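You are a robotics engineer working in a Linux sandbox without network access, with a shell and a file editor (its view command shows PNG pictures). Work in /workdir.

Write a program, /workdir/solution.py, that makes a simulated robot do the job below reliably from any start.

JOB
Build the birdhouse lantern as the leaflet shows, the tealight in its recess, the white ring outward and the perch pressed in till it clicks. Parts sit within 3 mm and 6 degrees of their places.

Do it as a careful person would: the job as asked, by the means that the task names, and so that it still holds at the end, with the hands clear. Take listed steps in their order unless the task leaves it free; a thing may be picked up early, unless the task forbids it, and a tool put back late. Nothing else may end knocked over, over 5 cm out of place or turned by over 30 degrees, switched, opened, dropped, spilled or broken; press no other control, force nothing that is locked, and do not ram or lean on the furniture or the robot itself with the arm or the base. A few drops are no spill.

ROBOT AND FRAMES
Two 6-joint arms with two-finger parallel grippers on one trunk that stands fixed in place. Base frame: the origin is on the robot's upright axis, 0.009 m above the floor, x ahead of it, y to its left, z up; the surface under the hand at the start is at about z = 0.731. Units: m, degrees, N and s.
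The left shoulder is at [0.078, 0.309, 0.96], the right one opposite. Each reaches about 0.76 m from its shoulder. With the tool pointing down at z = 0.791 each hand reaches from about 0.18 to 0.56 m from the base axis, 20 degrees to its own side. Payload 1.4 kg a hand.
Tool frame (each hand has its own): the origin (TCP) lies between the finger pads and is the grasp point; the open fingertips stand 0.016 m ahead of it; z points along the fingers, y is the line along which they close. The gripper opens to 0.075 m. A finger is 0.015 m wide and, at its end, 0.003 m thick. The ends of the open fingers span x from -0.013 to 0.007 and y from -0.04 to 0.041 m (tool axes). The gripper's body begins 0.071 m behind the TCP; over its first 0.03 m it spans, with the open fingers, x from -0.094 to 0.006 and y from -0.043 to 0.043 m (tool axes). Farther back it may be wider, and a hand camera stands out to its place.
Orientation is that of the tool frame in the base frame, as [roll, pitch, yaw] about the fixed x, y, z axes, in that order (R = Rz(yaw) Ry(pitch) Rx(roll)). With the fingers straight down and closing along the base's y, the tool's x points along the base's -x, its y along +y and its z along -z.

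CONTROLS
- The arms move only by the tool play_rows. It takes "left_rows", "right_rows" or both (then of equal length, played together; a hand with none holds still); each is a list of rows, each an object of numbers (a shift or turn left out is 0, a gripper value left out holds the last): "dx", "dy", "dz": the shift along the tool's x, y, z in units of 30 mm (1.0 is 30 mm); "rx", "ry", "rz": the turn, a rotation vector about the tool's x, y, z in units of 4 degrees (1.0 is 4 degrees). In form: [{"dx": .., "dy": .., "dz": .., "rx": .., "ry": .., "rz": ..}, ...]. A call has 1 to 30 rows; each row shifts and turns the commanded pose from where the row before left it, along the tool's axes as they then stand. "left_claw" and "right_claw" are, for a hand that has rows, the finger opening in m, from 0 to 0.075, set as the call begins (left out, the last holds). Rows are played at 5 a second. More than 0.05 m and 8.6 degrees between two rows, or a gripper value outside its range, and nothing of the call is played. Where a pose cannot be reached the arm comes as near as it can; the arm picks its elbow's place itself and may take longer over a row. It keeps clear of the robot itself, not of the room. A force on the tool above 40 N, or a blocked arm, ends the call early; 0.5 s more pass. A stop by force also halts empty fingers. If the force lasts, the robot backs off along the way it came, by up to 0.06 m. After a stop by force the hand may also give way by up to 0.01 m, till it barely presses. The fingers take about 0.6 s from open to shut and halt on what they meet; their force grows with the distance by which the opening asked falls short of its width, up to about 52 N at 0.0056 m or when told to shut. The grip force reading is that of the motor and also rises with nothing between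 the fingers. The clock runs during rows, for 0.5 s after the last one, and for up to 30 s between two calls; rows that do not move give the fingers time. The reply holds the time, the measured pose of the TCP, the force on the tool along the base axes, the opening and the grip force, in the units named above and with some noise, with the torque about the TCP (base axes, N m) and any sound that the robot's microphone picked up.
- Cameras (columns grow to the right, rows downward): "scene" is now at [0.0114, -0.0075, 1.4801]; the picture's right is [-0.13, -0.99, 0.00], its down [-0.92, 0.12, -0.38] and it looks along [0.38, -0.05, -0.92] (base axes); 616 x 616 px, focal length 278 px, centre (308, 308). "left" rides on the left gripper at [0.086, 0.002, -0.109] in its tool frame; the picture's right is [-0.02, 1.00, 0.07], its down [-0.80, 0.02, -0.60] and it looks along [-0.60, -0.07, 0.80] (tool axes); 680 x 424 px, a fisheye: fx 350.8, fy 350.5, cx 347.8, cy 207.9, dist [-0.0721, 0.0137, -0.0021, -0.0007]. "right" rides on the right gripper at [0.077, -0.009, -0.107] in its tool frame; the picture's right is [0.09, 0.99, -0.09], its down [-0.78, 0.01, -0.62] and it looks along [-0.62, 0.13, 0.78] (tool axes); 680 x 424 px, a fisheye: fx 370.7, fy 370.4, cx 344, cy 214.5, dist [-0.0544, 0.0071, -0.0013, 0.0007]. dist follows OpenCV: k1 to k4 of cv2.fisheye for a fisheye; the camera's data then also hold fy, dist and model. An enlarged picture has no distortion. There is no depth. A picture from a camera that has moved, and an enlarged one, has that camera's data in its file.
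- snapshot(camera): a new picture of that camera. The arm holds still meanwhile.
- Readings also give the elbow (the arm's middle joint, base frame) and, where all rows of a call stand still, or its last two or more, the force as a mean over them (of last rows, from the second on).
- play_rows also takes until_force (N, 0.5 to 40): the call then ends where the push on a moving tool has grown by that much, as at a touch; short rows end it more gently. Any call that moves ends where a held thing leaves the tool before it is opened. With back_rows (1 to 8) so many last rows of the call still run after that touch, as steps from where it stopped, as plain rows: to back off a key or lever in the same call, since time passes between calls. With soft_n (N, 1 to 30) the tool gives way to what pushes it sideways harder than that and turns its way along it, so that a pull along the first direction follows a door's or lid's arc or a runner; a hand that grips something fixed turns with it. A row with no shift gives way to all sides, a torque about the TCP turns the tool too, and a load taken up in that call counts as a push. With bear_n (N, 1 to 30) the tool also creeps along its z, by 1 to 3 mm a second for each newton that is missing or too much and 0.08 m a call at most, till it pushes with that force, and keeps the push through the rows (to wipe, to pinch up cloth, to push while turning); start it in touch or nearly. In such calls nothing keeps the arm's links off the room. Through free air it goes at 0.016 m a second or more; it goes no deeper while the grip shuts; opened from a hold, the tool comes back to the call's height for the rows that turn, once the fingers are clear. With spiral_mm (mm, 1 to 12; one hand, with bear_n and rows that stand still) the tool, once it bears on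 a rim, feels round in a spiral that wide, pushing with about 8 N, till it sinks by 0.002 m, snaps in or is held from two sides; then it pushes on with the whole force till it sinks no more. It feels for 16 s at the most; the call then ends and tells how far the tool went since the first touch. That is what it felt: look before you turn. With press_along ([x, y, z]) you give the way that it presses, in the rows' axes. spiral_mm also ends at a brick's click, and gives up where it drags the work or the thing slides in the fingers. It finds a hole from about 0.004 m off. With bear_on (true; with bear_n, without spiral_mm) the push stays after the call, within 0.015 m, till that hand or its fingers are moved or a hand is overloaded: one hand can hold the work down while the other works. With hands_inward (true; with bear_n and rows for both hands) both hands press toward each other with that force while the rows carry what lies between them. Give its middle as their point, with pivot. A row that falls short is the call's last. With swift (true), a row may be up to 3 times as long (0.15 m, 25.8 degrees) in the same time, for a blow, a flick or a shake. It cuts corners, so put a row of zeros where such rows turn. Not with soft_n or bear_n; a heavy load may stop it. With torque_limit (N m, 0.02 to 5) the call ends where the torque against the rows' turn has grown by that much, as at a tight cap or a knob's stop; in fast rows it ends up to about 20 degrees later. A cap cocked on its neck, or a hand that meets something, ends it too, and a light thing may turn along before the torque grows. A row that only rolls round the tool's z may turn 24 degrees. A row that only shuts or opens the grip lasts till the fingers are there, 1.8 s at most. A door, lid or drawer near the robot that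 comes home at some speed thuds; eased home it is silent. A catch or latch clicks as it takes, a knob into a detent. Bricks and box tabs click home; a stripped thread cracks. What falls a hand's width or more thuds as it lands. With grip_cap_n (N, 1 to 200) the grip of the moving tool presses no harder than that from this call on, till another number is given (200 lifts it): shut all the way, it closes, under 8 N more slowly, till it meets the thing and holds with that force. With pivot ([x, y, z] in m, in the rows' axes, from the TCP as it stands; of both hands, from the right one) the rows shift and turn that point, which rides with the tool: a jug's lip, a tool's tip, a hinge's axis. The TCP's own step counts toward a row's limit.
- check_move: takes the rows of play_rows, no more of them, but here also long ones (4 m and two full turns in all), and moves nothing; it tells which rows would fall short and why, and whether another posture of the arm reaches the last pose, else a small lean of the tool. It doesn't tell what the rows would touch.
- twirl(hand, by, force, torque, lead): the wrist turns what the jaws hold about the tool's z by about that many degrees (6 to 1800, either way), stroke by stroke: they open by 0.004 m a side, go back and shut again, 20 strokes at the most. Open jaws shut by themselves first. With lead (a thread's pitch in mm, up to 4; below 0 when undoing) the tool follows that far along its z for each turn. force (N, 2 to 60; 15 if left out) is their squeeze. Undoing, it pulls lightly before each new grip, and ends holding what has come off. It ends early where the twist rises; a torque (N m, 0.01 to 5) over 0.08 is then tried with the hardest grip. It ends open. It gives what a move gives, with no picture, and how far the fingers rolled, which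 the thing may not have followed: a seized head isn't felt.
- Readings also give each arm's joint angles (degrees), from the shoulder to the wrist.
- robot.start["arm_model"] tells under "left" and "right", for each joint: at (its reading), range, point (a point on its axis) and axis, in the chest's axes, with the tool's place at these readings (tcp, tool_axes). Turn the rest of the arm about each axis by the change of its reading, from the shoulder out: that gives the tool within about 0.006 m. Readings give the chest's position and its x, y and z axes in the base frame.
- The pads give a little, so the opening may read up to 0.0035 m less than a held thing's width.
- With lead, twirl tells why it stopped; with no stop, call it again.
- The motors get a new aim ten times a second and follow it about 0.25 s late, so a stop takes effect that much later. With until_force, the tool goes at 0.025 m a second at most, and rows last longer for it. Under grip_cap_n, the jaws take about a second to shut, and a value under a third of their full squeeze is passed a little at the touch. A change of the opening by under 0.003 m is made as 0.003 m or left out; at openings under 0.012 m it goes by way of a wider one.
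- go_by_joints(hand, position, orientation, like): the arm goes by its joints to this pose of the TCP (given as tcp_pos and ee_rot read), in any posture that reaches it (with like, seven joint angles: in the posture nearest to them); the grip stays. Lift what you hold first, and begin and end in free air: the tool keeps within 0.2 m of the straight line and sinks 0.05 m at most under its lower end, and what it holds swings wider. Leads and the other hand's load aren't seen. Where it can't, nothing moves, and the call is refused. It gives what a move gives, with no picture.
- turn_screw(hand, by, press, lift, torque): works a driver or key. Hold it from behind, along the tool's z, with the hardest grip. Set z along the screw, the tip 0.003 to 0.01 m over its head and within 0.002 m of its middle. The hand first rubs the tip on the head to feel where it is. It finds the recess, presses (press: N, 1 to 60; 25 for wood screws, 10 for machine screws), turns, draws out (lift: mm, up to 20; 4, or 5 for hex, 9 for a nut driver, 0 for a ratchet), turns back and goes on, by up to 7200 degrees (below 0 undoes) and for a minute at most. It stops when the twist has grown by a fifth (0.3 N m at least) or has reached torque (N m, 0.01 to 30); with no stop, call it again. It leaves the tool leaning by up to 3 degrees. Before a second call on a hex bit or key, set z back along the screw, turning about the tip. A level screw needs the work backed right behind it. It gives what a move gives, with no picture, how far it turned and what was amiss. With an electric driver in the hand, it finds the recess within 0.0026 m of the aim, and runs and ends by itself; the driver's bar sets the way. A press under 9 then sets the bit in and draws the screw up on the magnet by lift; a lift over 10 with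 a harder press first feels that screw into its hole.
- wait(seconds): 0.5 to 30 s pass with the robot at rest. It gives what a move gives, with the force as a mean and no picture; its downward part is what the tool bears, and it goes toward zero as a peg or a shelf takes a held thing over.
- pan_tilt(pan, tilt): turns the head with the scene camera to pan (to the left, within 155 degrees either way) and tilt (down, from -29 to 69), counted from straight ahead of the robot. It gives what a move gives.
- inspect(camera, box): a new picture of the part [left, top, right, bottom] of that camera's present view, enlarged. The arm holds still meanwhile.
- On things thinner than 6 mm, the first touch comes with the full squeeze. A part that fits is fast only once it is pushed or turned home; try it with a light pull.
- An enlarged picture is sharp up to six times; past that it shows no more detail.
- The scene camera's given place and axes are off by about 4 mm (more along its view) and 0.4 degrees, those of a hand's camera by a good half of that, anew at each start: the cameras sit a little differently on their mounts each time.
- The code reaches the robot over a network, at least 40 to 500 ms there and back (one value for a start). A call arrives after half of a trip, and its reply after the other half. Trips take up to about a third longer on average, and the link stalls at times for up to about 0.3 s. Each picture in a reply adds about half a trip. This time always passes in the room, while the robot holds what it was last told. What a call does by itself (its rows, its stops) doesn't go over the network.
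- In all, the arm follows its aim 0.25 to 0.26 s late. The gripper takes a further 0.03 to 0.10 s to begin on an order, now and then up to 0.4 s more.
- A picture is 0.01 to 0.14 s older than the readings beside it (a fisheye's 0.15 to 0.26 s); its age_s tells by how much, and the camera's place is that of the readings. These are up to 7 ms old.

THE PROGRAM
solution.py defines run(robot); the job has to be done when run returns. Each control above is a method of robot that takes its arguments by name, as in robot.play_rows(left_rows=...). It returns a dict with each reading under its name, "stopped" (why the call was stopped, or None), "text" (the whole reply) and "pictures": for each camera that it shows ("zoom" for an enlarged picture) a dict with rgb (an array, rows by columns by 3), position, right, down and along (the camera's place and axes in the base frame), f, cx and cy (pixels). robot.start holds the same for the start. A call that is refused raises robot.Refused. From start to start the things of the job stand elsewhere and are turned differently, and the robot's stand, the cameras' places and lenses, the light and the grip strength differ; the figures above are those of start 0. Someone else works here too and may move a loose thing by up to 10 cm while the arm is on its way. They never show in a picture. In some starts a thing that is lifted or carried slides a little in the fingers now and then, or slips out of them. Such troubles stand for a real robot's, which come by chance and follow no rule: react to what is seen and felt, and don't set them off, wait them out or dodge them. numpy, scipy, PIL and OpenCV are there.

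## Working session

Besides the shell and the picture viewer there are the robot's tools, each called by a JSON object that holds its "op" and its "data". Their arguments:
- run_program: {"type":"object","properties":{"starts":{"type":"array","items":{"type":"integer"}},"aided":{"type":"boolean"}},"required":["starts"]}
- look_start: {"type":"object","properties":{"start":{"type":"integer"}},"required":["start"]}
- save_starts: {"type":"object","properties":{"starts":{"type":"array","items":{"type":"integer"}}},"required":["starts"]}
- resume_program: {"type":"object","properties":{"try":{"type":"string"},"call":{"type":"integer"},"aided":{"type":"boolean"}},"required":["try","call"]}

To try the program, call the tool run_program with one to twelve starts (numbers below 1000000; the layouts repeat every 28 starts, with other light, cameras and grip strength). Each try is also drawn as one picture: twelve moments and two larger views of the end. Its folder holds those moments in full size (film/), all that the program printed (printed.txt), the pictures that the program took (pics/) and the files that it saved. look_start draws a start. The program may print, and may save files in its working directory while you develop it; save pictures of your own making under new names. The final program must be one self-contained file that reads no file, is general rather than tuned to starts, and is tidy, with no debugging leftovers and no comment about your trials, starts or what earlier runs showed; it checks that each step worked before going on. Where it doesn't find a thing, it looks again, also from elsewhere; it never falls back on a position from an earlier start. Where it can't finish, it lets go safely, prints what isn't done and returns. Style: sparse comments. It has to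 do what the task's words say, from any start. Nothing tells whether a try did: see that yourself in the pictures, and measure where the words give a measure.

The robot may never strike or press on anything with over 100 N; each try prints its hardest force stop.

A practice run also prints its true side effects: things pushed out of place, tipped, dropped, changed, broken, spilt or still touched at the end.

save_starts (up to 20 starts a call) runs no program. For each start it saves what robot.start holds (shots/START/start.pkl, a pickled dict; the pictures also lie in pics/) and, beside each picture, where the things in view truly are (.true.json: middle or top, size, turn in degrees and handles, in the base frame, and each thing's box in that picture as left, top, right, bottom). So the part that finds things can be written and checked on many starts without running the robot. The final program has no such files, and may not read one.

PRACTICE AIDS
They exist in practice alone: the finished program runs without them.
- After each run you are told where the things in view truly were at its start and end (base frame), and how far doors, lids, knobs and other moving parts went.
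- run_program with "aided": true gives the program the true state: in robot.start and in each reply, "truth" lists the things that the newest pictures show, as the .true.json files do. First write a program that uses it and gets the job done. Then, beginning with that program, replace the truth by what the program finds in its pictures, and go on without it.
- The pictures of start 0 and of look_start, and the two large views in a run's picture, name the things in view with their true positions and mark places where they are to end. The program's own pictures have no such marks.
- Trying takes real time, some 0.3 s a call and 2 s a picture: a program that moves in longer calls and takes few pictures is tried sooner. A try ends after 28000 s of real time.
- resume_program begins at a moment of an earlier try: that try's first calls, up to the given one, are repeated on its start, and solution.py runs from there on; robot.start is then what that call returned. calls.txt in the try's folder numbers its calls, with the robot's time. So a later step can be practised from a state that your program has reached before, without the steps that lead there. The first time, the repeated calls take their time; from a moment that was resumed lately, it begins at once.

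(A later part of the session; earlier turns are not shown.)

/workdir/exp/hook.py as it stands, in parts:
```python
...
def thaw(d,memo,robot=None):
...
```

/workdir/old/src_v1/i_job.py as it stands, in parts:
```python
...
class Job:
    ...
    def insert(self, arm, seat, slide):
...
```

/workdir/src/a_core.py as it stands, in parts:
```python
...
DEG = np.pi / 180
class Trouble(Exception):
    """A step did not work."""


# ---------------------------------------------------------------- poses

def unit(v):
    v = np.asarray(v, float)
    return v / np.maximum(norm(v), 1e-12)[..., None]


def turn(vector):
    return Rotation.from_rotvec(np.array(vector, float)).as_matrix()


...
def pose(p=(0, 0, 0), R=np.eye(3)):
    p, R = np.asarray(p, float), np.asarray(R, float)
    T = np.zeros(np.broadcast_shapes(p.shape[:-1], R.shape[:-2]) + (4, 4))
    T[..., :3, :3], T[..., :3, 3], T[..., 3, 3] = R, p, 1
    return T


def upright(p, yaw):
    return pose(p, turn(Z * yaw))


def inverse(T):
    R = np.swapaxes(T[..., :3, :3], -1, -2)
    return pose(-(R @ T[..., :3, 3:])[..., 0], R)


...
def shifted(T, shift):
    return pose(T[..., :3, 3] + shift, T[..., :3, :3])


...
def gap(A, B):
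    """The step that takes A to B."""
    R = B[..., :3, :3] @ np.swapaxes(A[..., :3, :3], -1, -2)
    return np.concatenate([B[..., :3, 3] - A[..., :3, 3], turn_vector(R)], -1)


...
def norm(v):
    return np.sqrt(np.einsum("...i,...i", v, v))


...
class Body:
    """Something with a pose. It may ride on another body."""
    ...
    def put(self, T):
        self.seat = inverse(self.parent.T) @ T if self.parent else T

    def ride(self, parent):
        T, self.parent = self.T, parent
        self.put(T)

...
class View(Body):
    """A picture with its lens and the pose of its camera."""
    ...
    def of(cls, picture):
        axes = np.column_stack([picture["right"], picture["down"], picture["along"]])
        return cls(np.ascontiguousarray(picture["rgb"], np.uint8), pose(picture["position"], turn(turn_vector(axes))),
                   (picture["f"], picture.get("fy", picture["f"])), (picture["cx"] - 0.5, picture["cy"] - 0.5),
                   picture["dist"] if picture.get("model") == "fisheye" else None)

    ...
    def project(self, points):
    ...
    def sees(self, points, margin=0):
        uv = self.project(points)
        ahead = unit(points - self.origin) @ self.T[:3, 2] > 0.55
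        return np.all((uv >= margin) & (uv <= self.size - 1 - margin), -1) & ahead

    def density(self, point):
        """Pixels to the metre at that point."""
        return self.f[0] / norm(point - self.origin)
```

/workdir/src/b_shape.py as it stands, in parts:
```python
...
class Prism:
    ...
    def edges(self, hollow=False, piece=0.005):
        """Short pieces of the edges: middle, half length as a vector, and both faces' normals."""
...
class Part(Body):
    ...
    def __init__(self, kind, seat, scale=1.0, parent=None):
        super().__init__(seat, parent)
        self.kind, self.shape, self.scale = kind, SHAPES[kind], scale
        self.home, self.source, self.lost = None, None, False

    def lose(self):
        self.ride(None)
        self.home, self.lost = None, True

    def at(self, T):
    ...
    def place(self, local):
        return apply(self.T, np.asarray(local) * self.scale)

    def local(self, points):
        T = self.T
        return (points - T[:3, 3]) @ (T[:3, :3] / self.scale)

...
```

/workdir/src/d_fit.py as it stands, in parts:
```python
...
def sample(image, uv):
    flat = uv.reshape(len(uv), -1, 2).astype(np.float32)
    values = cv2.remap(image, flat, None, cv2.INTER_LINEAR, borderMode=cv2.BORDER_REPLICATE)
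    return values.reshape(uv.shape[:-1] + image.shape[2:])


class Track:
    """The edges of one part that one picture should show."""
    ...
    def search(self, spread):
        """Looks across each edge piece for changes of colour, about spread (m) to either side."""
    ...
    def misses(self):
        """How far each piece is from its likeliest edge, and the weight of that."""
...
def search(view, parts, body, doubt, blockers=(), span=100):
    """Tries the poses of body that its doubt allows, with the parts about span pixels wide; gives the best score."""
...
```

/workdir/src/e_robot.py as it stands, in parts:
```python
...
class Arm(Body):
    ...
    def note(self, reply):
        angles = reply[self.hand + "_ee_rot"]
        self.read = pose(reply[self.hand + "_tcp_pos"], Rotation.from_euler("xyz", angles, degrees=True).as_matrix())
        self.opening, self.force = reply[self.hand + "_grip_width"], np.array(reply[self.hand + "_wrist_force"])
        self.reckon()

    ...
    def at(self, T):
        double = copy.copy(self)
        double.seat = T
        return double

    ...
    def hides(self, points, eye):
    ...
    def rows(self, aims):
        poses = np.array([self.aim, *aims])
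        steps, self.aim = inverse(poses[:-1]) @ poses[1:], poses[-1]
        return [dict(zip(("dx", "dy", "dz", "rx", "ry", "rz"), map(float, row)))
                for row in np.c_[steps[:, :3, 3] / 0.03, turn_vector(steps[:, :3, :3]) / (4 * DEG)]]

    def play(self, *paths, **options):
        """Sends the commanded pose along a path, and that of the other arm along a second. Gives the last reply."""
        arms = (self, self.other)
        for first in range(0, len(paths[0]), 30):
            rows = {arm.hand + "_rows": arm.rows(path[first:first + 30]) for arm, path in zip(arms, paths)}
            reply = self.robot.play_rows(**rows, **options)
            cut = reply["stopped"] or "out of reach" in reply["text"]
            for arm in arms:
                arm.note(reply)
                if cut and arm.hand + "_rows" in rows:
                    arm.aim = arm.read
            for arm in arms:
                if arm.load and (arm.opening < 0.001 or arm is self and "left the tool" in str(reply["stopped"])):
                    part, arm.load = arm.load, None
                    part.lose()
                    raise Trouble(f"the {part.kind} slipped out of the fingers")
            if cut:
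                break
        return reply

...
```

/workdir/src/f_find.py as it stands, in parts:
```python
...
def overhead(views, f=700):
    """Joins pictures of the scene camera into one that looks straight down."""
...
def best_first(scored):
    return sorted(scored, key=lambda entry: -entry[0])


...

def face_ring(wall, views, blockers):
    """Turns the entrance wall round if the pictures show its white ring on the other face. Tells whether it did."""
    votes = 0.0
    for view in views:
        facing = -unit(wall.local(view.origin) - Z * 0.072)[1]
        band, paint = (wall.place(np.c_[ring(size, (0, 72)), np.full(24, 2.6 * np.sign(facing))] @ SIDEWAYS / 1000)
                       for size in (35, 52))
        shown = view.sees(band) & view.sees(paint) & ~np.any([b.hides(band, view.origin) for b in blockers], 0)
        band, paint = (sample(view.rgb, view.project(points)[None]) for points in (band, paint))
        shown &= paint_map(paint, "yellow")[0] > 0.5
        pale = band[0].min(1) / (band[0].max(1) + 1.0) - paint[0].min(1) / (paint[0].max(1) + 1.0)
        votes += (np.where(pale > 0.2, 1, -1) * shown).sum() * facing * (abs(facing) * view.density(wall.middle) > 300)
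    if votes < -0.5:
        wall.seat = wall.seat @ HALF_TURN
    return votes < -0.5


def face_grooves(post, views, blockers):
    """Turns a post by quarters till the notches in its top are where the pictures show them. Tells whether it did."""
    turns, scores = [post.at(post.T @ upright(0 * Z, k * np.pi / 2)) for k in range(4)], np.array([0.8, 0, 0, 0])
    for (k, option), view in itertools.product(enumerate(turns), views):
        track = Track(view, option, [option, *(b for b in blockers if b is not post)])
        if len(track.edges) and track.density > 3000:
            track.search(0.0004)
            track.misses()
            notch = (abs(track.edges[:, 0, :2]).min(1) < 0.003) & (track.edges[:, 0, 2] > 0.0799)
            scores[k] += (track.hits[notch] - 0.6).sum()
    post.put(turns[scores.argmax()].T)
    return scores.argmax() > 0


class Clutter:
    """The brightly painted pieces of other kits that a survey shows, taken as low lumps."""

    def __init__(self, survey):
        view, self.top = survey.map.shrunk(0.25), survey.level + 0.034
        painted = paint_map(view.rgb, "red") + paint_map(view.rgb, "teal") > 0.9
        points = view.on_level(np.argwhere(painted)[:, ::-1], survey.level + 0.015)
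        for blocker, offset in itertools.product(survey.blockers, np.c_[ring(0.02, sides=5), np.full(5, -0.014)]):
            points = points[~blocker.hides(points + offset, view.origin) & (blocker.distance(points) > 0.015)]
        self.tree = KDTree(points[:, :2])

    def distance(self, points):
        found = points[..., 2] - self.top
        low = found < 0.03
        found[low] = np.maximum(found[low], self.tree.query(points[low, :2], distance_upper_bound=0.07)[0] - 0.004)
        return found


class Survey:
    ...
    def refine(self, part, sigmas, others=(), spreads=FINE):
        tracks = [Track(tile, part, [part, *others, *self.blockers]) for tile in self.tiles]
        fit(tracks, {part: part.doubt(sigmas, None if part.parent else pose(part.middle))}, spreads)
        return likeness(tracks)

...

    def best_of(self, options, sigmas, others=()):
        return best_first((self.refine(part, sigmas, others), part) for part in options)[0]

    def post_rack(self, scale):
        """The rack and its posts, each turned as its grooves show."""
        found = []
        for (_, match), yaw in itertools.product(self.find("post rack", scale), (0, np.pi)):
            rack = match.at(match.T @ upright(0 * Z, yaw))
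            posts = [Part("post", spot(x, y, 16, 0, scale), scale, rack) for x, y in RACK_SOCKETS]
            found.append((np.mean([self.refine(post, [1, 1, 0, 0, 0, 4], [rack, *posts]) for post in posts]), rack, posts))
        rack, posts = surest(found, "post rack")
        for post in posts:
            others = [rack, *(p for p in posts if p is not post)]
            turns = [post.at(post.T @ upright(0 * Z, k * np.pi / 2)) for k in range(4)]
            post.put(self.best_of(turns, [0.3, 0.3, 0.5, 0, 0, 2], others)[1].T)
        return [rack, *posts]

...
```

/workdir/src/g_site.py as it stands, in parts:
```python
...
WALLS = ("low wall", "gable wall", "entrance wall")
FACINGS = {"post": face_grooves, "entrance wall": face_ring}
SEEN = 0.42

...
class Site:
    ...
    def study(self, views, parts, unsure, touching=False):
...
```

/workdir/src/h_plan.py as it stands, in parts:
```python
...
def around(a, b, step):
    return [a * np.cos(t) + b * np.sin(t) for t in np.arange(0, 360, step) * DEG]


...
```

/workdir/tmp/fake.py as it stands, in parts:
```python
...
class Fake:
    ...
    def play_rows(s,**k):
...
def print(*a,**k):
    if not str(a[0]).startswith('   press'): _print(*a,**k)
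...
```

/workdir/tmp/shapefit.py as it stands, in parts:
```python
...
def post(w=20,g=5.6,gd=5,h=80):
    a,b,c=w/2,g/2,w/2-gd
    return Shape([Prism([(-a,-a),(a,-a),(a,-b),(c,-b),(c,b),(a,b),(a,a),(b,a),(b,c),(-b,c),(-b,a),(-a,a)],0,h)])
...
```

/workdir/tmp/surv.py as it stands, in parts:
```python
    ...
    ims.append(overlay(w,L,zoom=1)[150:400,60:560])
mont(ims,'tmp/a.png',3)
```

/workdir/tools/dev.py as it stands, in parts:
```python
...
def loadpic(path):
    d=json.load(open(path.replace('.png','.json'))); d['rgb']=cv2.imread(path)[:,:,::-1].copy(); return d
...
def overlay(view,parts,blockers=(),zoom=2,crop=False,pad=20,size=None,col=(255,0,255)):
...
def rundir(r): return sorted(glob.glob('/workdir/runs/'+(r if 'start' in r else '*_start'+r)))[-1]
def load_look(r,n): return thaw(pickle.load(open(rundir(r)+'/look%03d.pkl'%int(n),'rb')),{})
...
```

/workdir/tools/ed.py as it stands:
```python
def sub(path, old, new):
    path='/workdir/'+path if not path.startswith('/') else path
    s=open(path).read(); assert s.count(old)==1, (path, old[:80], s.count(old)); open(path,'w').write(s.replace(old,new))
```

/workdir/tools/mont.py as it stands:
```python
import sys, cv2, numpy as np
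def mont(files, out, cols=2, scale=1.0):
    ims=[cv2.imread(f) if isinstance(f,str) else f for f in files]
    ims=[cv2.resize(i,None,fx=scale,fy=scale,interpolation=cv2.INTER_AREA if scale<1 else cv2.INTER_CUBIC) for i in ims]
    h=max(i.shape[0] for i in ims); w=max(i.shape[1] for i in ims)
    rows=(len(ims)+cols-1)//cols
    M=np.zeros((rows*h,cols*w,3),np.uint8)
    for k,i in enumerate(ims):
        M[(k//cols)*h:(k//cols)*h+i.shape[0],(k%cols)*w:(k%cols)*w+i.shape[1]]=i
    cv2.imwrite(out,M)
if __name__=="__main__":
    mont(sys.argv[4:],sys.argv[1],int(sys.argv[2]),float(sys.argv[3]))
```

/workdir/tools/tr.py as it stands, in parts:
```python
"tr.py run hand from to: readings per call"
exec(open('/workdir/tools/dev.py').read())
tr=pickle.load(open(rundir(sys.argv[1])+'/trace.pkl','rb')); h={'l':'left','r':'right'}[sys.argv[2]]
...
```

```bash
cd /workdir && cat > tmp/v1.py <<'E'
exec(open('/workdir/tools/dev.py').read())
fs=sorted(glob.glob('runs/039_start12/pics/*.png')); i=fs.index('runs/039_start12/pics/760_scene.png')
w,*tiles=[View.of(loadpic(f)) for f in fs[i:i+7]]
m=overhead([w,*tiles]); a=cv2.resize(m.rgb[:,:,::-1],None,fx=0.7,fy=0.7,interpolation=cv2.INTER_AREA)
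out=np.zeros((616,616+a.shape[1],3),np.uint8); out[:,:616]=w.rgb[:,:,::-1]; out[:a.shape[0],616:]=a
cv2.imwrite('tmp/a.png',out)
E
python3 tmp/v1.py; tail -32 runs/039_start12/log.txt | cut -c1-200
```

```text
 L109 c641 lr flo72 gab57 ent93 low84 low80 pos72 pos97 pos94 pos83 tea64
   miss [-0.6, -0.2, -2.4] [0.3, -0.4, 0.1] [-1, -2, 4]
 L110 c645 lr flo60 gab46 ent63 low41 low67 pos56 pos84 pos72 pos65 tea20 l[3.9 1.2 -0.8 | -0.2 0.2 1.0] r[-1.1 1.8 -0.6 | 0.5 0.4 0.3] flo[-1.3 -0.3 0.0 | 0.0 -0.0 0.2]
   miss [-1.7, -0.7, -3.5] [2.8, -0.9, -0.4] [1, 2, -2]
 L111 c650 lr flo76 gab39 ent85 low33 low76 pos53 pos89 pos85 pos87 tea70 l[4.6 1.6 0.5 | -0.3 -0.5 0.5] r[-1.6 2.5 -0.2 | 0.1 0.3 0.8] flo[-2.1 0.2 0.0 | 0.0 -0.0 0.6]
   miss [-0.6, -0.3, -4.9] [1.1, -0.4, -0.1] [-1, -2, 9]
  !c651 heard: snap
 L112 c657 lr flo72 gab80 ent91 low73 low80 pos90 pos95 pos92 pos97 tea72 l[0.6 -2.6 0.3 | 0.1 0.1 -0.1] flo[-1.7 1.1 0.0 | -0.0 0.0 0.7] ent[-1.1 -0.6 0.1 | 2.1 0.0 0.5] per[-0.0 0.0 -0.0 | -0.0 -0.0
Setback: the perch did not stay in its place
   refound perch 0.22094127566062996 [0.5271 0.3005 0.7601] 5.0509930079323e-06
PLAN c667 t1361 cpu122 perch 6.4 left [[-30.0, 0.0, 0.0]] pitch 1 1 skew 0 slide 0 [ 0. -2.] 
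 L113 c671 s per74 per[1.4 -0.6 0.0 | -0.0 0.0 0.6]
 L114 c672  
  grip c676 0.0 mm 46.2 N
Setback: the fingers missed the perch
   refound perch 0.20731702763332538 [0.5269 0.3003 0.7601] 2.561320938754782e-06
PLAN c685 t1393 cpu131 perch 14.2 left [[-30.0, 0.0, 0.0]] pitch 1 0 skew 0 slide 0.0 [260.  50.] RELAY
 L115 c689 s per77 per[2.6 -10.1 0.0 | 0.0 0.0 -6.9]
 L116 c690  
  grip c694 13.8 mm 60.2 N
  grip c696 13.8 mm 60.0 N
 L117 c697 l per*30 per*[-0.2 -0.2 -0.4 | 0.0 1.4 -0.3]
Setback: the perch does not sit in the hand as planned
  !c699 stopped in row 6 (left hand): the held thing left the tool; the commanded pose is now the measured one
Setback: the perch slipped out of the fingers
   refound bird 0.27637777759181437 [0.5851 0.2644 0.7596] 90.0000001715748
   refound perch 0.5215469146820928 [0.4852 0.2755 0.7601] 4.7536104815230715e-06
Setback: the perch is out of reach
   refound bird 0.27908941098080636 [0.5853 0.2644 0.7596] 90.00000018104818
Setback: the perch is out of reach
UNDONE ['perch', 'roof', 'bird']
END calls 719 scale 0.950 level 0.7534
```

View /workdir/tmp/a.png

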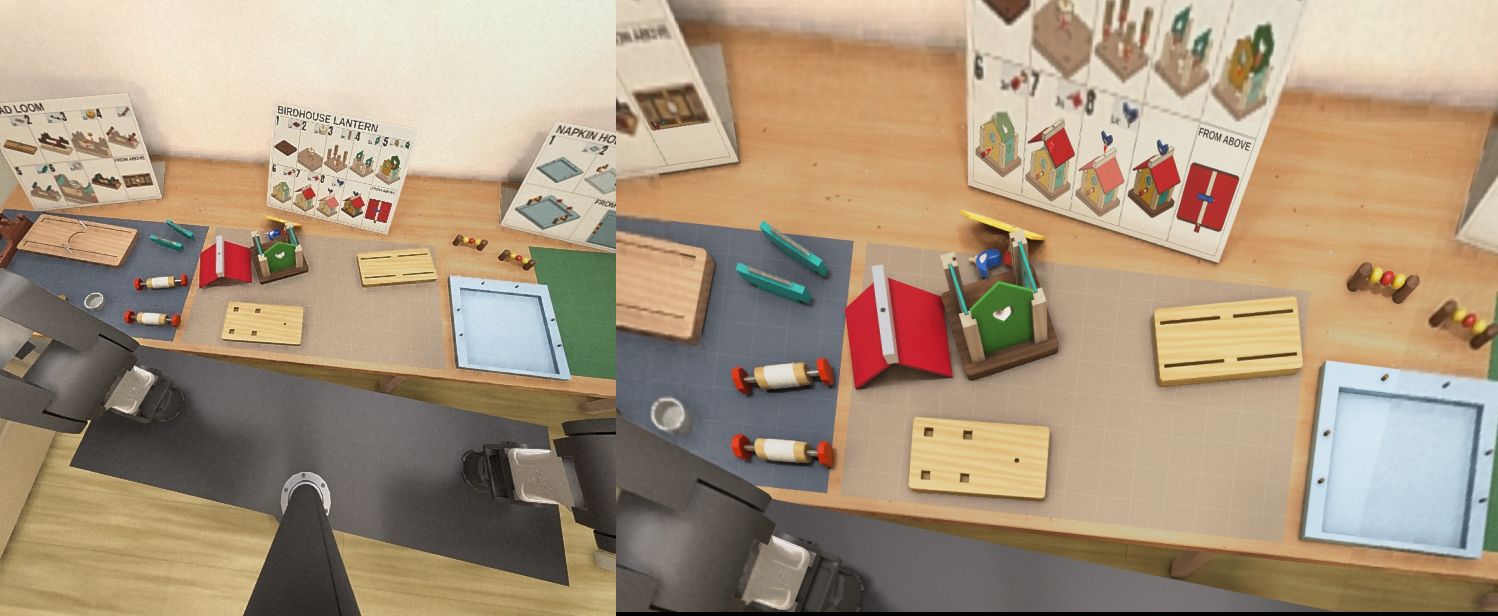

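```bash
cd /workdir && cat > tools/ends.py <<'E'
exec(open('/workdir/tools/dev.py').read())
for r in sys.argv[1:]:
    job=thaw(pickle.load(open(rundir(r)+'/end.pkl','rb')),{})
    print(r,*['%s %.1f/%.1f'%(p.kind[:3],norm(g[:3])*1000,g[5]/DEG if p.kind=='post' else norm(g[3:])/DEG) for p in job.site.parts if p.home is not None for g in [gap(p.home,p.seat)]])
E
python3 tools/ends.py 035_start0 035_start27 038_start1 16 21 5 7 13; grep -n "faces another" -B3 runs/039_start5/log.txt | cut -c1-220; sed -n 117,131p runs/039_start13/log.txt | cut -c1-200; grep -h "^PLAN" -A4 runs/03[589]*/log.txt | grep -A4 "skew -\?[1-9]" | grep "PLAN\|grip" | cut -c1-110
```

```text
59-   miss [-0.2, -0.4, -10.8] [0.1, -0.1, -0.4] [1, 1, 1]
60- L30 c182 lr flo93 pos85 pos86 tea66 l[1.0 1.3 -1.0 | 0.1 0.1 0.3] pos[-0.3 -0.4 -0.1 | -0.1 -0.1 -0.3]
61-PLAN c182 t353 cpu45 post 0.1 left [[0.0, 0.0, 71.0]] pitch 30 30 skew 0 slide 0 [51. 43.] 
62:Setback: the post faces another way
--
80- L41 c241 l pos92
81-  grip c245 19.7 mm 56.3 N
82-  grip c247 19.4 mm 56.2 N
83:Setback: the post faces another way
84-PLAN c257 t463 cpu52 post 7.5 left [[3.0, 0.0, 71.0], [0.0, 0.0, 12.0], [0.0, 0.0, 71.0]] pitch 23 0 skew 0 slide 0 [51. 43.] 
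85:Setback: the post faces another way
86-PLAN c272 t506 cpu54 post 7.5 left [[-0.0, -1.0, 70.0], [0.0, 0.0, 12.0], [0.0, 0.0, 71.0]] pitch 22 0 skew 0 slide 0 [51. 43.] 
87:Setback: the post faces another way
   miss [-0.2, -0.4, -80.4] [-0.2, 0.1, -80.8] [0.4, 0.1, 0.6] [0, 1, 1]
 L60 c342 lr flo92 low52 pos95 pos93 pos98 pos96 tea66 low[0.4 -0.2 0.0 | 0.0 -0.2 0.6]
PLAN c342 t602 cpu55 low wall 4.2 right [[14.0, 0.0, 74.0]] pitch 50 50 skew -10 slide 0 [51.  0.] 
 L61 c347 sr walR83 gab88 ent95 low72 r[-2.6 5.1 1.7 | -0.1 0.1 0.8] low[0.1 0.3 0.2 | 0.2 -0.0 -0.2]
 L62 c349 r low59 r[-0.7 0.6 1.2 | 0.1 0.1 0.0]
  grip c352 6.1 mm 4.1 N
  !c353 stopped in row 5 (right hand): the held thing left the tool; the commanded pose is now the measured one
Setback: the low wall slipped out of the fingers
   refound low wall 0.7665885419280867 [ 0.5738 -0.1552  0.7347] 6.533764969176265
PLAN c362 t641 cpu67 low wall 6.1 right [[0.0, 0.0, 72.0]] pitch 50 50 skew -15 slide 0 [51.  0.] 
 L63 c367 sr walR80 gab85 ent94 low71 low[0.3 1.4 0.6 | 0.5 0.3 -0.5]
 L64 c369 r low48
  grip c373 10.7 mm 3.9 N
  !c374 stopped in row 5 (right hand): the held thing left the tool; the commanded pose is now the measured one
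Setback: the low wall slipped out of the fingers
PLAN c133 t259 cpu45 post 3.1 left [[0.0, 0.0, 74.0]] pitch 40 40 skew -10 slide 0 [ 53. -45.]
  grip c144 21.5 mm 4.8 N
  grip c146 20.5 mm 48.9 N
PLAN c173 t315 cpu48 post 3.7 right [[0.0, 0.0, 74.0]] pitch 60 60 skew -5 slide 0 [-53. -45.]
  grip c183 20.7 mm 51.9 N
  grip c185 20.5 mm 51.8 N
PLAN c313 t556 cpu75 entrance wall 3.2 right [[33.0, 0.0, 97.0]] pitch 0 0 skew 5 slide 0 [  0. -45.]
  grip c323 3.4 mm 51.5 N
  grip c325 3.4 mm 51.6 N
PLAN c421 t748 cpu96 perch 14.5 right [[-34.0, 0.0, 0.0], [-10.0, 0.0, 0.0], [-34.0, 0.0, 0.0]] pitch 10 50 sk
  grip c432 13.8 mm 51.8 N
  grip c434 13.8 mm 51.8 N
PLAN c299 t513 cpu61 entrance wall 3.0 left [[0.0, 0.0, 114.0]] pitch -40 -40 skew 5 slide 0 [  0. -45.]
  grip c307 3.6 mm 56.1 N
  grip c309 3.6 mm 55.8 N
PLAN c363 t644 cpu59 low wall 3.6 left [[0.0, 0.0, 68.0]] pitch 30 30 skew 10 slide 0 [48.  0.]
  grip c373 3.6 mm 6.7 N
PLAN c498 t863 cpu88 perch 5.3 left [[-33.0, 0.0, 0.0]] pitch -10 -10 skew 15 slide 0 [ 0. -2.]
  grip c508 16.1 mm 6.9 N
  grip c510 15.0 mm 52.5 N
PLAN c706 t1237 cpu111 bird 3.8 left [[3.0, 0.0, 30.0]] pitch 30 30 skew -10 slide 0 [0. 0.]
  grip c716 13.3 mm 6.1 N
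  grip c718 12.6 mm 53.3 N
PLAN c545 t1121 cpu89 gable wall 2.2 right [[-15.0, 0.0, 92.0]] pitch 30 30 skew 5 slide 0 [ 0. 39.]
  grip c556 2.7 mm 53.1 N
  grip c558 2.7 mm 52.7 N
PLAN c716 t1478 cpu106 bird 5.7 left [[3.0, 0.0, 27.0]] pitch 40 40 skew 20 slide 0 [0. 0.]
  grip c726 13.0 mm 3.8 N
  grip c728 11.1 mm 53.4 N
PLAN c883 t1625 cpu119 perch 7.0 right [[-31.0, 0.0, 0.0]] pitch 0 0 skew -5 slide 0 [ 0. -2.]
  grip c892 14.3 mm 59.6 N
  grip c894 14.3 mm 59.6 N
PLAN c354 t499 cpu65 entrance wall 3.0 left [[0.0, 0.0, 114.0]] pitch -40 -40 skew 5 slide 0 [  0. -45.] 
  grip c364 3.6 mm 56.6 N
  grip c366 3.6 mm 55.9 N
PLAN c342 t602 cpu55 low wall 4.2 right [[14.0, 0.0, 74.0]] pitch 50 50 skew -10 slide 0 [51.  0.] 
  grip c352 6.1 mm 4.1 N
PLAN c362 t641 cpu67 low wall 6.1 right [[0.0, 0.0, 72.0]] pitch 50 50 skew -15 slide 0 [51.  0.] 
  grip c373 10.7 mm 3.9 N
PLAN c383 t676 cpu70 low wall 3.1 right [[-14.0, -0.0, 74.0]] pitch 50 50 skew -5 slide 0.01 [51.  0.] 
PLAN c426 t806 cpu63 low wall 2.3 left [[0.0, 0.0, 66.0]] pitch 40 40 skew 5 slide 0 [47.  0.] 
  grip c437 2.8 mm 50.1 N
  grip c439 2.8 mm 50.1 N
PLAN c466 t893 cpu72 entrance wall 4.7 right [[29.0, 0.0, 86.0]] pitch 50 50 skew -5 slide 0 [ 0. 40.] 
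  grip c477 3.1 mm 50.1 N
PLAN c564 t1161 cpu82 gable wall 3.0 right [[0.0, 0.0, 100.0]] pitch 50 50 skew -10 slide 0 [  0. -40.] 
  grip c574 3.7 mm 6.6 N
  grip c576 2.8 mm 49.8 N
PLAN c492 t966 cpu86 gable wall 3.5 right [[0.0, 0.0, 108.0]] pitch 60 60 skew -10 slide 0 [ 0. 43.] 
  grip c503 7.0 mm 2.9 N
  grip c505 3.2 mm 56.1 N
PLAN c762 t1610 cpu180 perch 10.5 right [[-33.0, 0.0, 0.0]] pitch 0 0 skew -15 slide 0 [ 0. -2.] 
PLAN c776 t1666 cpu209 perch 13.5 right [[-33.0, 0.0, 0.0]] pitch 0 0 skew -15 slide 0 [ 0. -2.] Traceback (most recent call last):
  File "/workdir/tools/ends.py", line 3, in <module>
    job=thaw(pickle.load(open(rundir(r)+'/end.pkl','rb')),{})
  File "<string>", line 22, in thaw
  File "<string>", line 22, in thaw
  File "<string>", line 22, in thaw
  File "<string>", line 29, in thaw
KeyError: '__d'
```

```bash
cd /workdir && python3 tools/ends.py 038_start1 16 21 5 7 13; cat > tmp/fg.py <<'E'
exec(open('/workdir/tools/dev.py').read())
import re
def fg(post,views,blockers):
    turns=[post.at(post.T @ upright(0 * Z, k * np.pi / 2)) for k in range(4)]; out=[]
    for view in views:
        sc=np.zeros(4); n=np.zeros(4,int)
        for k,option in enumerate(turns):
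            track = Track(view, option, [option, *(b for b in blockers if b is not post)])
            if len(track.edges) and track.density > 3000:
                track.search(0.0004); track.misses()
                notch = (abs(track.edges[:, 0, :2]).min(1) < 0.003) & (track.edges[:, 0, 2] > 0.0799)
                sc[k] += (track.hits[notch] - 0.6).sum(); n[k]=notch.sum()
        if n.any(): out.append((sc,n))
    if out:
        sc=sum(o[0] for o in out); R.append((sc[0]-sc[1:].max(),isinstance(post.parent,Arm)))
        if R[-1][0]<0.3: print(cur,'held' if isinstance(post.parent,Arm) else (post.seat[:2,3]*1000).round(),*['%s%s'%(a.round(1),b) for a,b in out],flush=True)
    return False
FACINGS['post']=fg; R=[]
for r in sys.argv[1:]:
    for n in range(1,62):
        job,(views,parts,unsure,*more)=load_look(r,n)
        if any(p.kind=='post' and p.home is None for p in parts):
            cur='%s:%d'%(r,n); job.site.study(views,parts,unsure,*more)
R=np.array(R)
for h in (0,1): print(h,(R[:,1]==h).sum(),np.percentile(R[R[:,1]==h,0],[5,10,25,50,75]))
E
(python3 tmp/fg.py 5 16 > tmp/o1 &  python3 tmp/fg.py 7 21 > tmp/o2; wait); cat tmp/o1 tmp/o2
```

```text
038_start1 roo 1.0/0.3 gab 0.1/0.1 ent 0.8/0.1 low 0.3/0.1 low 0.0/0.1 pos 0.0/-0.1 pos 0.0/0.8 pos 0.2/2.4 pos 0.3/-0.7 bir 1.6/1.6 per 0.1/0.6 tea 0.5/0.0
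16 gab 0.0/0.2 ent 0.7/1.0 low 0.4/0.2 low 0.5/0.3 pos 0.7/-1.9 pos 0.4/2.1 pos 0.2/0.2 pos 0.2/2.0 roo 0.6/0.6 bir 1.0/1.0 per 0.3/0.7 tea 0.1/0.0
21 gab 0.0/0.0 ent 0.6/0.4 low 0.4/0.2 low 0.3/0.5 pos 0.4/-1.5 pos 0.3/-2.2 pos 0.2/1.8 pos 0.2/1.3 roo 1.6/0.3 bir 0.7/1.1 per 0.2/0.5 tea 0.1/0.0
5 gab 0.6/0.6 ent 1.0/0.2 low 0.6/0.3 low 0.7/0.3 pos 0.6/0.1 pos 0.3/-1.1 pos 0.3/0.2 pos 0.5/1.7 tea 0.6/0.0
7 gab 0.1/0.7 ent 1.0/1.8 low 0.5/1.4 low 0.4/0.5 pos 0.5/-1.5 pos 0.7/1.9 pos 0.2/-1.3 pos 0.2/-1.3 tea 0.8/0.0
13 low 0.5/0.6 pos 0.6/1.3 pos 0.1/0.9 pos 0.9/-0.5 pos 0.1/0.8 tea 0.9/0.0
5:31 [-82.  34.] [ 1.6  4.   0.8 -1.6][10 10 10 10]
5:42 held [-0.8 -0.8  1.7  1.6][10 10 10 10]
5:43 held [2.  1.8 0.3 0.5][10 10 10 10] [-0.6  0.8  0.8 -0.6][1 2 2 1]
5:44 held [ 0.3  4.   1.1 -2.5][ 8 10 10  8]
16:31 [-76.  32.] [ 0.9 -1.9  1.2  4. ][10 10 10 10]
0 24 [-1.785   1.6974  2.3007  2.6181  2.8061]
1 58 [0.2484 0.9368 1.2911 1.7475 2.1354]
7:15 [-19.  31.] [ 1.1 -1.8  1.1  4. ][10 10 10 10]
21:13 [-76. -31.] [2.8 2.8 0.5 0.5][7 7 5 5]
21:13 [-19. -31.] [2.7 2.5 2.1 2.3][10 10 10 10]
21:14 [-76. -31.] [2.8 2.5 1.7 2. ][7 7 5 5]
21:15 held [0.8 0.4 0.4 0.8][2 1 1 2]
21:16 held [0.8 0.4 0.4 0.8][2 1 1 2]
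21:17 held [0.8 0.4 0.4 0.8][2 1 1 2]
21:18 held [0.8 0.4 0.4 0.8][2 1 1 2]
21:19 held [0.8 0.4 0.4 0.8][2 1 1 2]
21:21 [-19. -31.] [2.7 1.1 0.9 2.6][10 10 10 10]
21:23 held [1.2 1.2 0.8 0.8][3 3 2 2]
21:24 held [1.2 1.2 0.8 0.8][3 3 2 2]
21:25 held [1.2 1.2 0.8 0.8][3 3 2 2]
21:26 held [1.2 1.2 0.8 0.8][3 3 2 2]
21:27 held [1.2 1.2 0.8 0.8][3 3 2 2]
21:28 held [1.2 1.2 0.8 0.8][3 3 2 2]
21:29 held [1.2 1.2 0.8 0.8][3 3 2 2]
21:35 [-76.  31.] [-0.1 -0.7 -0.7 -0.1][1 2 2 1]
21:35 [-19.  32.] [0.8 0.8 1.6 1.6][2 2 4 4]
21:36 [-76.  31.] [ 0.1 -0.4 -0.4  0.1][2 2 2 2]
21:37 held [0.8 0.8 0.8 0.8][2 2 2 2]
21:47 [-19.  31.] [0.5 0.4 0.4 0.5][2 1 1 2]
21:48 [-19.  31.] [0.8 0.7 0.7 0.8][2 2 2 2]
21:49 held [ 0.8 -0.8 -0.8  0.8][2 2 2 2]
21:50 held [ 0.8 -0.8 -0.8  0.8][2 2 2 2] [0.8 0.8 0.8 0.8][2 2 2 2]
21:51 held [ 0.8 -0.7 -0.7  0.8][2 2 2 2] [0.8 0.8 0.8 0.8][2 2 2 2]
21:52 held [0.8 0.8 0.8 0.8][2 2 2 2]
21:53 held [1.6 1.4 1.2 1.4][5 5 5 5] [0.4 0.8 0.8 0.4][1 2 2 1]
21:54 held [1.6 1.6 2.  2. ][5 5 5 5] [0.4 0.8 0.8 0.4][1 2 2 1]
21:55 held [0.8 0.8 1.2 1.2][2 2 3 3]
21:56 held [0.8 0.8 1.2 1.2][2 2 3 3]
21:57 held [0.8 0.8 1.2 1.2][2 2 3 3]
21:58 held [0.8 0.8 1.2 1.2][2 2 3 3]
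21:59 held [0.8 0.8 1.2 1.2][2 2 3 3]
21:60 held [0.8 0.8 1.2 1.2][2 2 3 3]
21:61 held [0.8 0.8 1.2 1.2][2 2 3 3]
0 28 [-0.52    0.      0.1401  1.3252  2.5962]
1 58 [-0.4    -0.4     0.      0.6021  1.6686]
```

```bash
cd /workdir && cat > tmp/pv.py <<'E'
exec(open('/workdir/tools/dev.py').read())
FACINGS.pop('post'); ims=[]
for a in sys.argv[1:]:
    r,n=a.split(':'); job,(views,parts,unsure,*more)=load_look(r,n); s=job.site; s.study(views,parts,unsure,*more)
    for p in [p for p in (unsure or parts) if p.kind=='post']:
        for v in views:
            if v.sees(p.middle) or v.sees(p.place([0,0,.08])):
                q=p.at(p.T); im=overlay(v,[],[],crop=[p],size=300,pad=12); 
                for d in ([.008,0,.08],[0,.008,.08]):
                    uv=v.project(p.corners); lo=np.clip(uv.min(0)-12,0,v.size-8).astype(int); hi=np.maximum(np.clip(uv.max(0)+12,0,v.size).astype(int),lo+8); z=300/(hi-lo).max()
                    cv2.circle(im,tuple(map(int,(v.project(p.place(d))-lo+.5)*z)),1,(255,0,255),-1)
                cv2.putText(im,a+' %d'%v.density(p.middle),(2,12),0,.45,(255,0,0),1); ims.append(im)
mont(ims,'tmp/a.png',5)
E
python3 tmp/pv.py 5:31 5:42 5:43 5:44 21:13 21:35 21:47 21:54 16:31
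```

```text
(no output)
```

View /workdir/tmp/a.png

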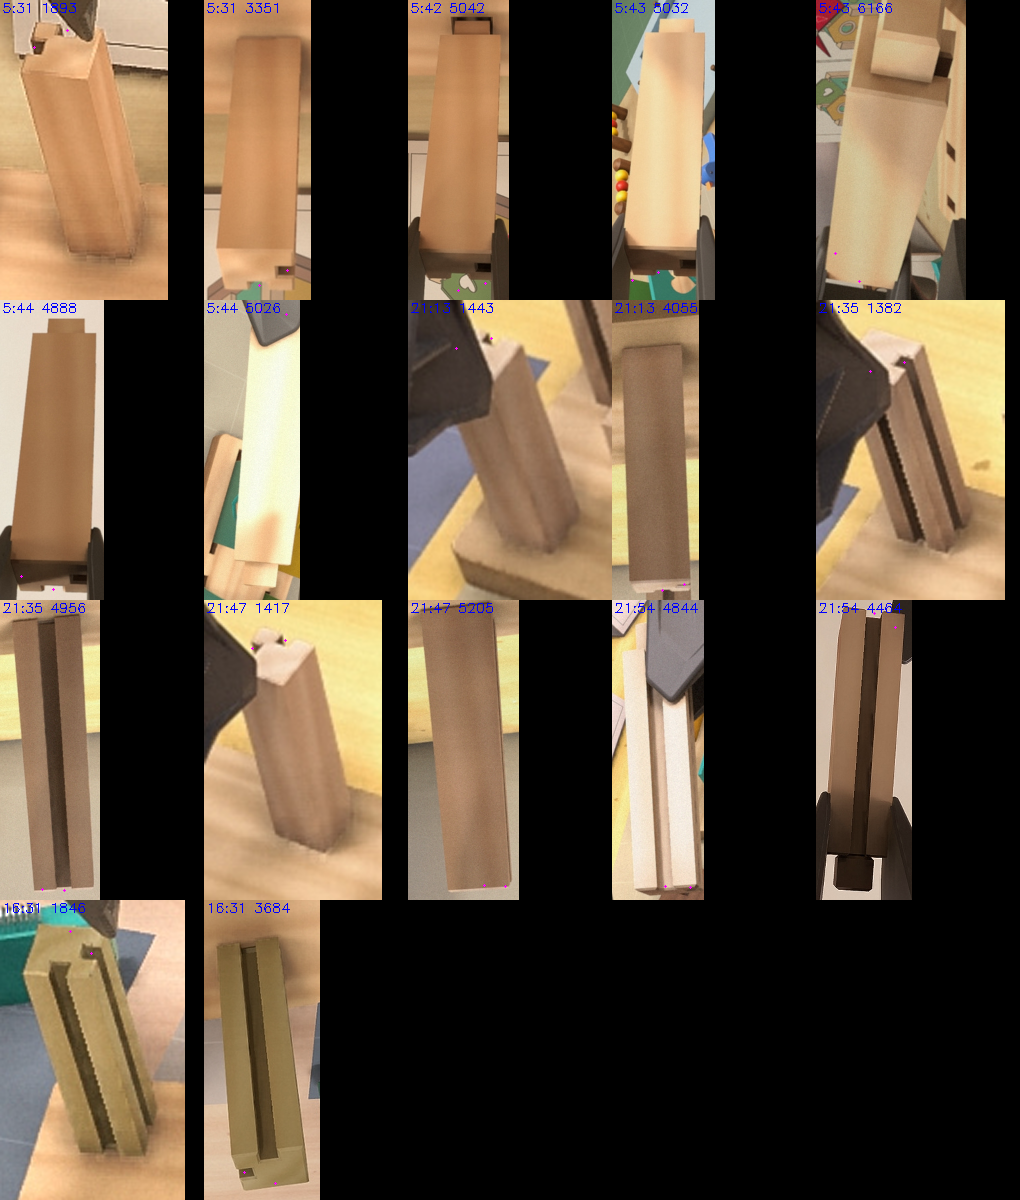

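```bash
cd /workdir && cp -r src old/src_v4 && cat > tmp/gs.py <<'E'
def groove_signs(post, view, blockers, dbg=None):
    """How clearly a picture shows grooves toward the post's x and y, as stripes on its sides and notches in its top."""
    signs, across = np.zeros(3), np.array([-6.2, 6.2, -1.6, -0.8, 0, 0.8, 1.6])
    for face, top in itertools.product(around(X, Y, 90), (0, 1)):
        line = np.linspace(7 * face + 80.3 * Z, 8.6 * face + 80.3 * Z, 4) if top else np.linspace(6, 74, 12)[:, None] * Z + 10.3 * face
        points = post.place((line[:, None] + across[:, None] * np.cross(Z, face)) / 1000)
        facing = unit(post.local(view.origin) - line[2] / 1000) @ (Z if top else face)
        if facing > 0.25 and facing * view.density(post.middle) > 500:
            flat = points.reshape(-1, 3)
            shown = view.sees(flat) & ~np.any([b.hides(flat, view.origin) for b in blockers], 0)
            colours = sample(view.rgb, view.project(points))[shown.reshape(len(line), -1).all(1)] + 8.0
            odd = abs(np.log(colours[:, 2:, None] / colours[:, None, :2])).mean(-1).min(-1).max(-1)
            if dbg is not None and len(odd): dbg.append((top,face[:2].sum()>0,np.median(odd),len(odd),facing,view.density(post.middle)))
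            signs += face * np.clip(odd / 0.12 - 1, -1, 1).sum()
    return signs
E
cat > tmp/fg.py <<'E'
exec(open('/workdir/tools/dev.py').read()); exec(open('/workdir/tmp/gs.py').read())
def fg(post,views,blockers):
    d=[]; ss=[groove_signs(post,v,blockers,d)[:2] for v in views]; sc=sum(ss)+np.zeros(2)
    if sc.min()<-0.5: print(cur,'held' if isinstance(post.parent,Arm) else (post.seat[:2,3]*1000).round(),*[s.round(1) for s in ss],flush=True)
    else: D.extend(d)
    return False
FACINGS['post']=fg; D=[]
for r in sys.argv[1:]:
    for n in range(1,62):
        job,(views,parts,unsure,*more)=load_look(r,n)
        if any(p.kind=='post' and p.home is None for p in parts):
            cur='%s:%d'%(r,n); job.site.study(views,parts,unsure,*more)
D=np.array(D)
for top in (0,1):
  for g in (0,1): k=(D[:,0]==top)&(D[:,1]==g); print('top',top,'groove',g,k.sum(),np.percentile(D[k,2],[1,5,25,50,75,95,99]).round(3))
E
(python3 tmp/fg.py 5 16 12 > tmp/o1 &  python3 tmp/fg.py 7 21 13 > tmp/o2; wait); cat tmp/o1 tmp/o2
```

```text
5:9 [-82.  34.] [-4.   3.1] [-12.4   6.9]
5:17 [-82.  34.] [-10.    7.9] [-11.7   6. ]
5:31 [-82.  34.] [0. 5.] [-18.2   7.4]
5:42 held [-0.3 -3.6]
5:43 held [-6.6 -0.5] [-7.6  0. ]
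5:44 held [-3.8  9. ] [-5.6  0. ]
16:13 [-76.  32.] [16. -8.] [  5.2 -13.9]
16:23 [-76.  32.] [4. 0.] [  6.  -19.3]
16:31 [-76.  32.] [ 17.6 -18.9] [  6.8 -18.6]
12:13 [-76.  32.] [0. 0.] [12.8 -7.3]
12:28 held [-1.9 16.7]
top 0 groove 0 154 [0.035 0.039 0.047 0.056 0.065 0.094 0.103]
top 0 groove 1 181 [0.527 0.642 0.767 0.863 0.953 1.106 1.499]
top 1 groove 0 309 [0.02  0.028 0.049 0.069 0.106 0.238 0.547]
top 1 groove 1 306 [0.076 0.107 0.295 0.65  0.895 1.233 1.44 ]
7:15 [-19.  31.] [  6.9 -15.2] [  6.7 -19.1]
13:9 [-21. -33.] [  6.6 -18.9] [ 8.9 -6.5]
13:10 [-20. -33.] [13.2 -4.3]
top 0 groove 0 148 [0.03  0.042 0.051 0.059 0.067 0.082 0.104]
top 0 groove 1 192 [0.508 0.654 0.743 0.869 0.978 1.176 1.538]
top 1 groove 0 248 [0.017 0.023 0.037 0.059 0.1   0.168 0.245]
top 1 groove 1 252 [0.123 0.218 0.399 0.717 0.981 1.446 1.636]
```

```bash
cd /workdir && python3 -c "
import pickle; d=pickle.load(open('shots/0/start.pkl','rb')); print([k for k in d if 'head' in k or 'pan' in k], d.get('head pan, tilt'))" && python3 - <<'E'
import glob,json,cv2
for f in sorted(glob.glob('/workdir/runs/039_start12/pics/*zoom.png'))[5:9]:
    print(f,cv2.imread(f).shape,json.load(open(f[:-3]+'json'))['f'])
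E
cat > tmp/e1.py <<'E'
import sys; sys.path.insert(0,'/workdir/tools')
from ed import sub
sub('src/a_core.py','''    """A step did not work."""
''','''    """A step did not work."""


class Surprise(Trouble):
    """Things are not as planned, but it is known how they are."""
''')
sub('src/b_shape.py','''        self.home, self.source, self.lost = None, None, False

    def lose(self):
        self.ride(None)
        self.home, self.lost = None, True
''','''        self.home, self.haunts, self.signs, self.lost, self.askew = None, [], np.zeros(3), False, False

    @property
    def held(self):
        return isinstance(self.parent, Arm)

    def lodge(self, parent, seat, home=None):
        """Gives the part a new place. The old one is noted as a haunt, where it may turn up again."""
        if self.held:
            self.parent.load = None
        elif not self.lost:
            self.haunts.append(Body(self.seat, self.parent))
        self.parent, self.seat, self.home, self.lost, self.askew = parent, seat, home, False, False
        if self.held:
            parent.load = self

    def lose(self, fall=0.0):
        self.lodge(None, shifted(self.T, -Z * fall))
        self.lost = True
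''')
sub('src/e_robot.py','''                    part, arm.load = arm.load, None
                    part.lose()
                    raise Trouble(f"the {part.kind} slipped out of the fingers")
''','''                    kind = arm.load.kind
                    arm.load.lose(fall=1.0)
                    raise Trouble(f"the {kind} slipped out of the fingers")
''')
sub('src/e_robot.py','''        poses = np.array([self.aim, *aims])
        steps, self.aim = inverse(poses[:-1]) @ poses[1:], poses[-1]
''','''        poses = np.array([self.aim, *aims])
        steps = inverse(poses[:-1]) @ poses[1:]
''')
sub('src/e_robot.py','''            rows = {arm.hand + "_rows": arm.rows(path[first:first + 30]) for arm, path in zip(arms, paths)}
            reply = self.robot.play_rows(**rows, **options)
            cut = reply["stopped"] or "out of reach" in reply["text"]
            for arm in arms:
                arm.note(reply)
                if cut and arm.hand + "_rows" in rows:
                    arm.aim = arm.read
''','''            legs = {arm: path[first:first + 30] for arm, path in zip(arms, paths)}
            reply = self.robot.play_rows(**{arm.hand + "_rows": arm.rows(leg) for arm, leg in legs.items()}, **options)
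            cut = reply["stopped"] or "out of reach" in reply["text"]
            for arm in arms:
                arm.note(reply)
                if arm in legs:
                    arm.aim = arm.read if cut else legs[arm][-1]
''')
# ---- finding
s=open('/workdir/src/f_find.py').read()
a=s.index('def face_grooves'); b=s.index('class Clutter')
s=s[:a]+'''def face_grooves(post, views, blockers):
    """Turns a post by quarters till its grooves are where the pictures so far show them. Tells whether it did."""
    across = np.array([-6.2, 6.2, -1.6, -0.8, 0, 0.8, 1.6])[:, None]
    for view, face in itertools.product(views, (X, Y, -X, -Y)):
        stripe = np.linspace(6 * Z, 74 * Z, 12) + 10.3 * face
        notch = np.linspace(7 * face, 8.6 * face, 3) + 80.3 * Z
        for line, normal in ((stripe, face), (notch, Z)):
            facing = unit(post.local(view.origin) - line[1] / 1000) @ normal
            if facing > max(0.25, 500 / view.density(post.middle)):
                points = post.place((line[:, None] + across * np.cross(Z, face)) / 1000)
                colours = sample(view.rgb, view.project(points))[in_sight(view, points, blockers).all(1)] + 8.0
                contrast = abs(np.log(colours[:, 2:, None] / colours[:, None, :2])).mean(-1).min(-1).max(-1)
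                post.signs = post.signs + face * np.clip(contrast / 0.24 - 1, -1, 1).sum()
    turns = turn(np.arange(4)[:, None] * Z * np.pi / 2)
    k = (turns @ (X + Y) @ post.signs + (2, 0, 0, 0)).argmax()
    post.seat, post.signs = post.seat @ pose(R=turns[k]), post.signs @ turns[k]
    return k > 0


FACINGS = {"post": face_grooves, "entrance wall": face_ring}


'''+s[b:]
open('/workdir/src/f_find.py','w').write(s)
sub('src/g_site.py','''FACINGS = {"post": face_grooves, "entrance wall": face_ring}
''','')
sub('src/f_find.py','''def face_ring(wall, views, blockers):''','''def in_sight(view, points, blockers):
    hidden = np.any([blocker.hides(points.reshape(-1, 3), view.origin) for blocker in blockers], 0)
    return view.sees(points) & ~hidden.reshape(points.shape[:-1])


def face_ring(wall, views, blockers):''')
sub('src/f_find.py','''view.sees(band) & view.sees(paint) & ~np.any([b.hides(band, view.origin) for b in blockers], 0)''','''in_sight(view, band, blockers) & view.sees(paint)''')
sub('src/f_find.py','''        for post in posts:
            others = [rack, *(p for p in posts if p is not post)]
            turns = [post.at(post.T @ upright(0 * Z, k * np.pi / 2)) for k in range(4)]
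            post.put(self.best_of(turns, [0.3, 0.3, 0.5, 0, 0, 2], others)[1].T)
''','''        for post in posts:
            face_grooves(post, self.tiles, [rack, *posts, *self.blockers])
            self.refine(post, [0.5, 0.5, 0.5, 0, 0, 3], [rack, *posts])
''')
sub('src/f_find.py','''    def best_of(self, options, sigmas, others=()):
        return best_first((self.refine(part, sigmas, others), part) for part in options)[0]

''','')
E
python3 tmp/e1.py; grep -n "isinstance(.*Arm)" src/*.py
```

```text
['head pan, tilt'] [-7.4, 67.6]
/workdir/runs/039_start12/pics/010_zoom.png (616, 616, 3) 1464.8
/workdir/runs/039_start12/pics/013_zoom.png (680, 680, 3) 617.0
/workdir/runs/039_start12/pics/015_zoom.png (680, 680, 3) 617.0
/workdir/runs/039_start12/pics/017_zoom.png (680, 680, 3) 595.9
src/b_shape.py:105:        return isinstance(self.parent, Arm)
src/g_site.py:11:    if isinstance(part.parent, Arm):
src/g_site.py:50:            if isinstance(part.parent, Arm):
src/g_site.py:136:        outside = [p for p in parts if arm not in p.chain and (arm or not isinstance(p.parent, Arm))]
src/g_site.py:157:        if isinstance(part.parent, Arm):
src/h_plan.py:52:        if isinstance(part.parent, Arm):
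src/h_plan.py:212:        if isinstance(part.parent, Arm):
src/h_plan.py:263:        things = [thing for thing in self.site.things if not isinstance(thing.parent, Arm)]
src/h_plan.py:288:        down, choices = visits({arm: costs for arm, (costs, _) in picks.items()}, 0.006 * isinstance(part.parent, Arm))
src/i_job.py:70:        table = self.planner.plans([p for p in loose if isinstance(p.parent, Arm)] or loose, free)
src/i_job.py:104:        if isinstance(part.parent, Arm):
src/i_job.py:117:        held, self.hold = isinstance(part.parent, Arm), grasps.T[k]
src/i_job.py:196:        if isinstance(root, Arm) or plan.cost < 2 * DRAG_COST or self.drags[root] >= MOST_DRAGS:
```

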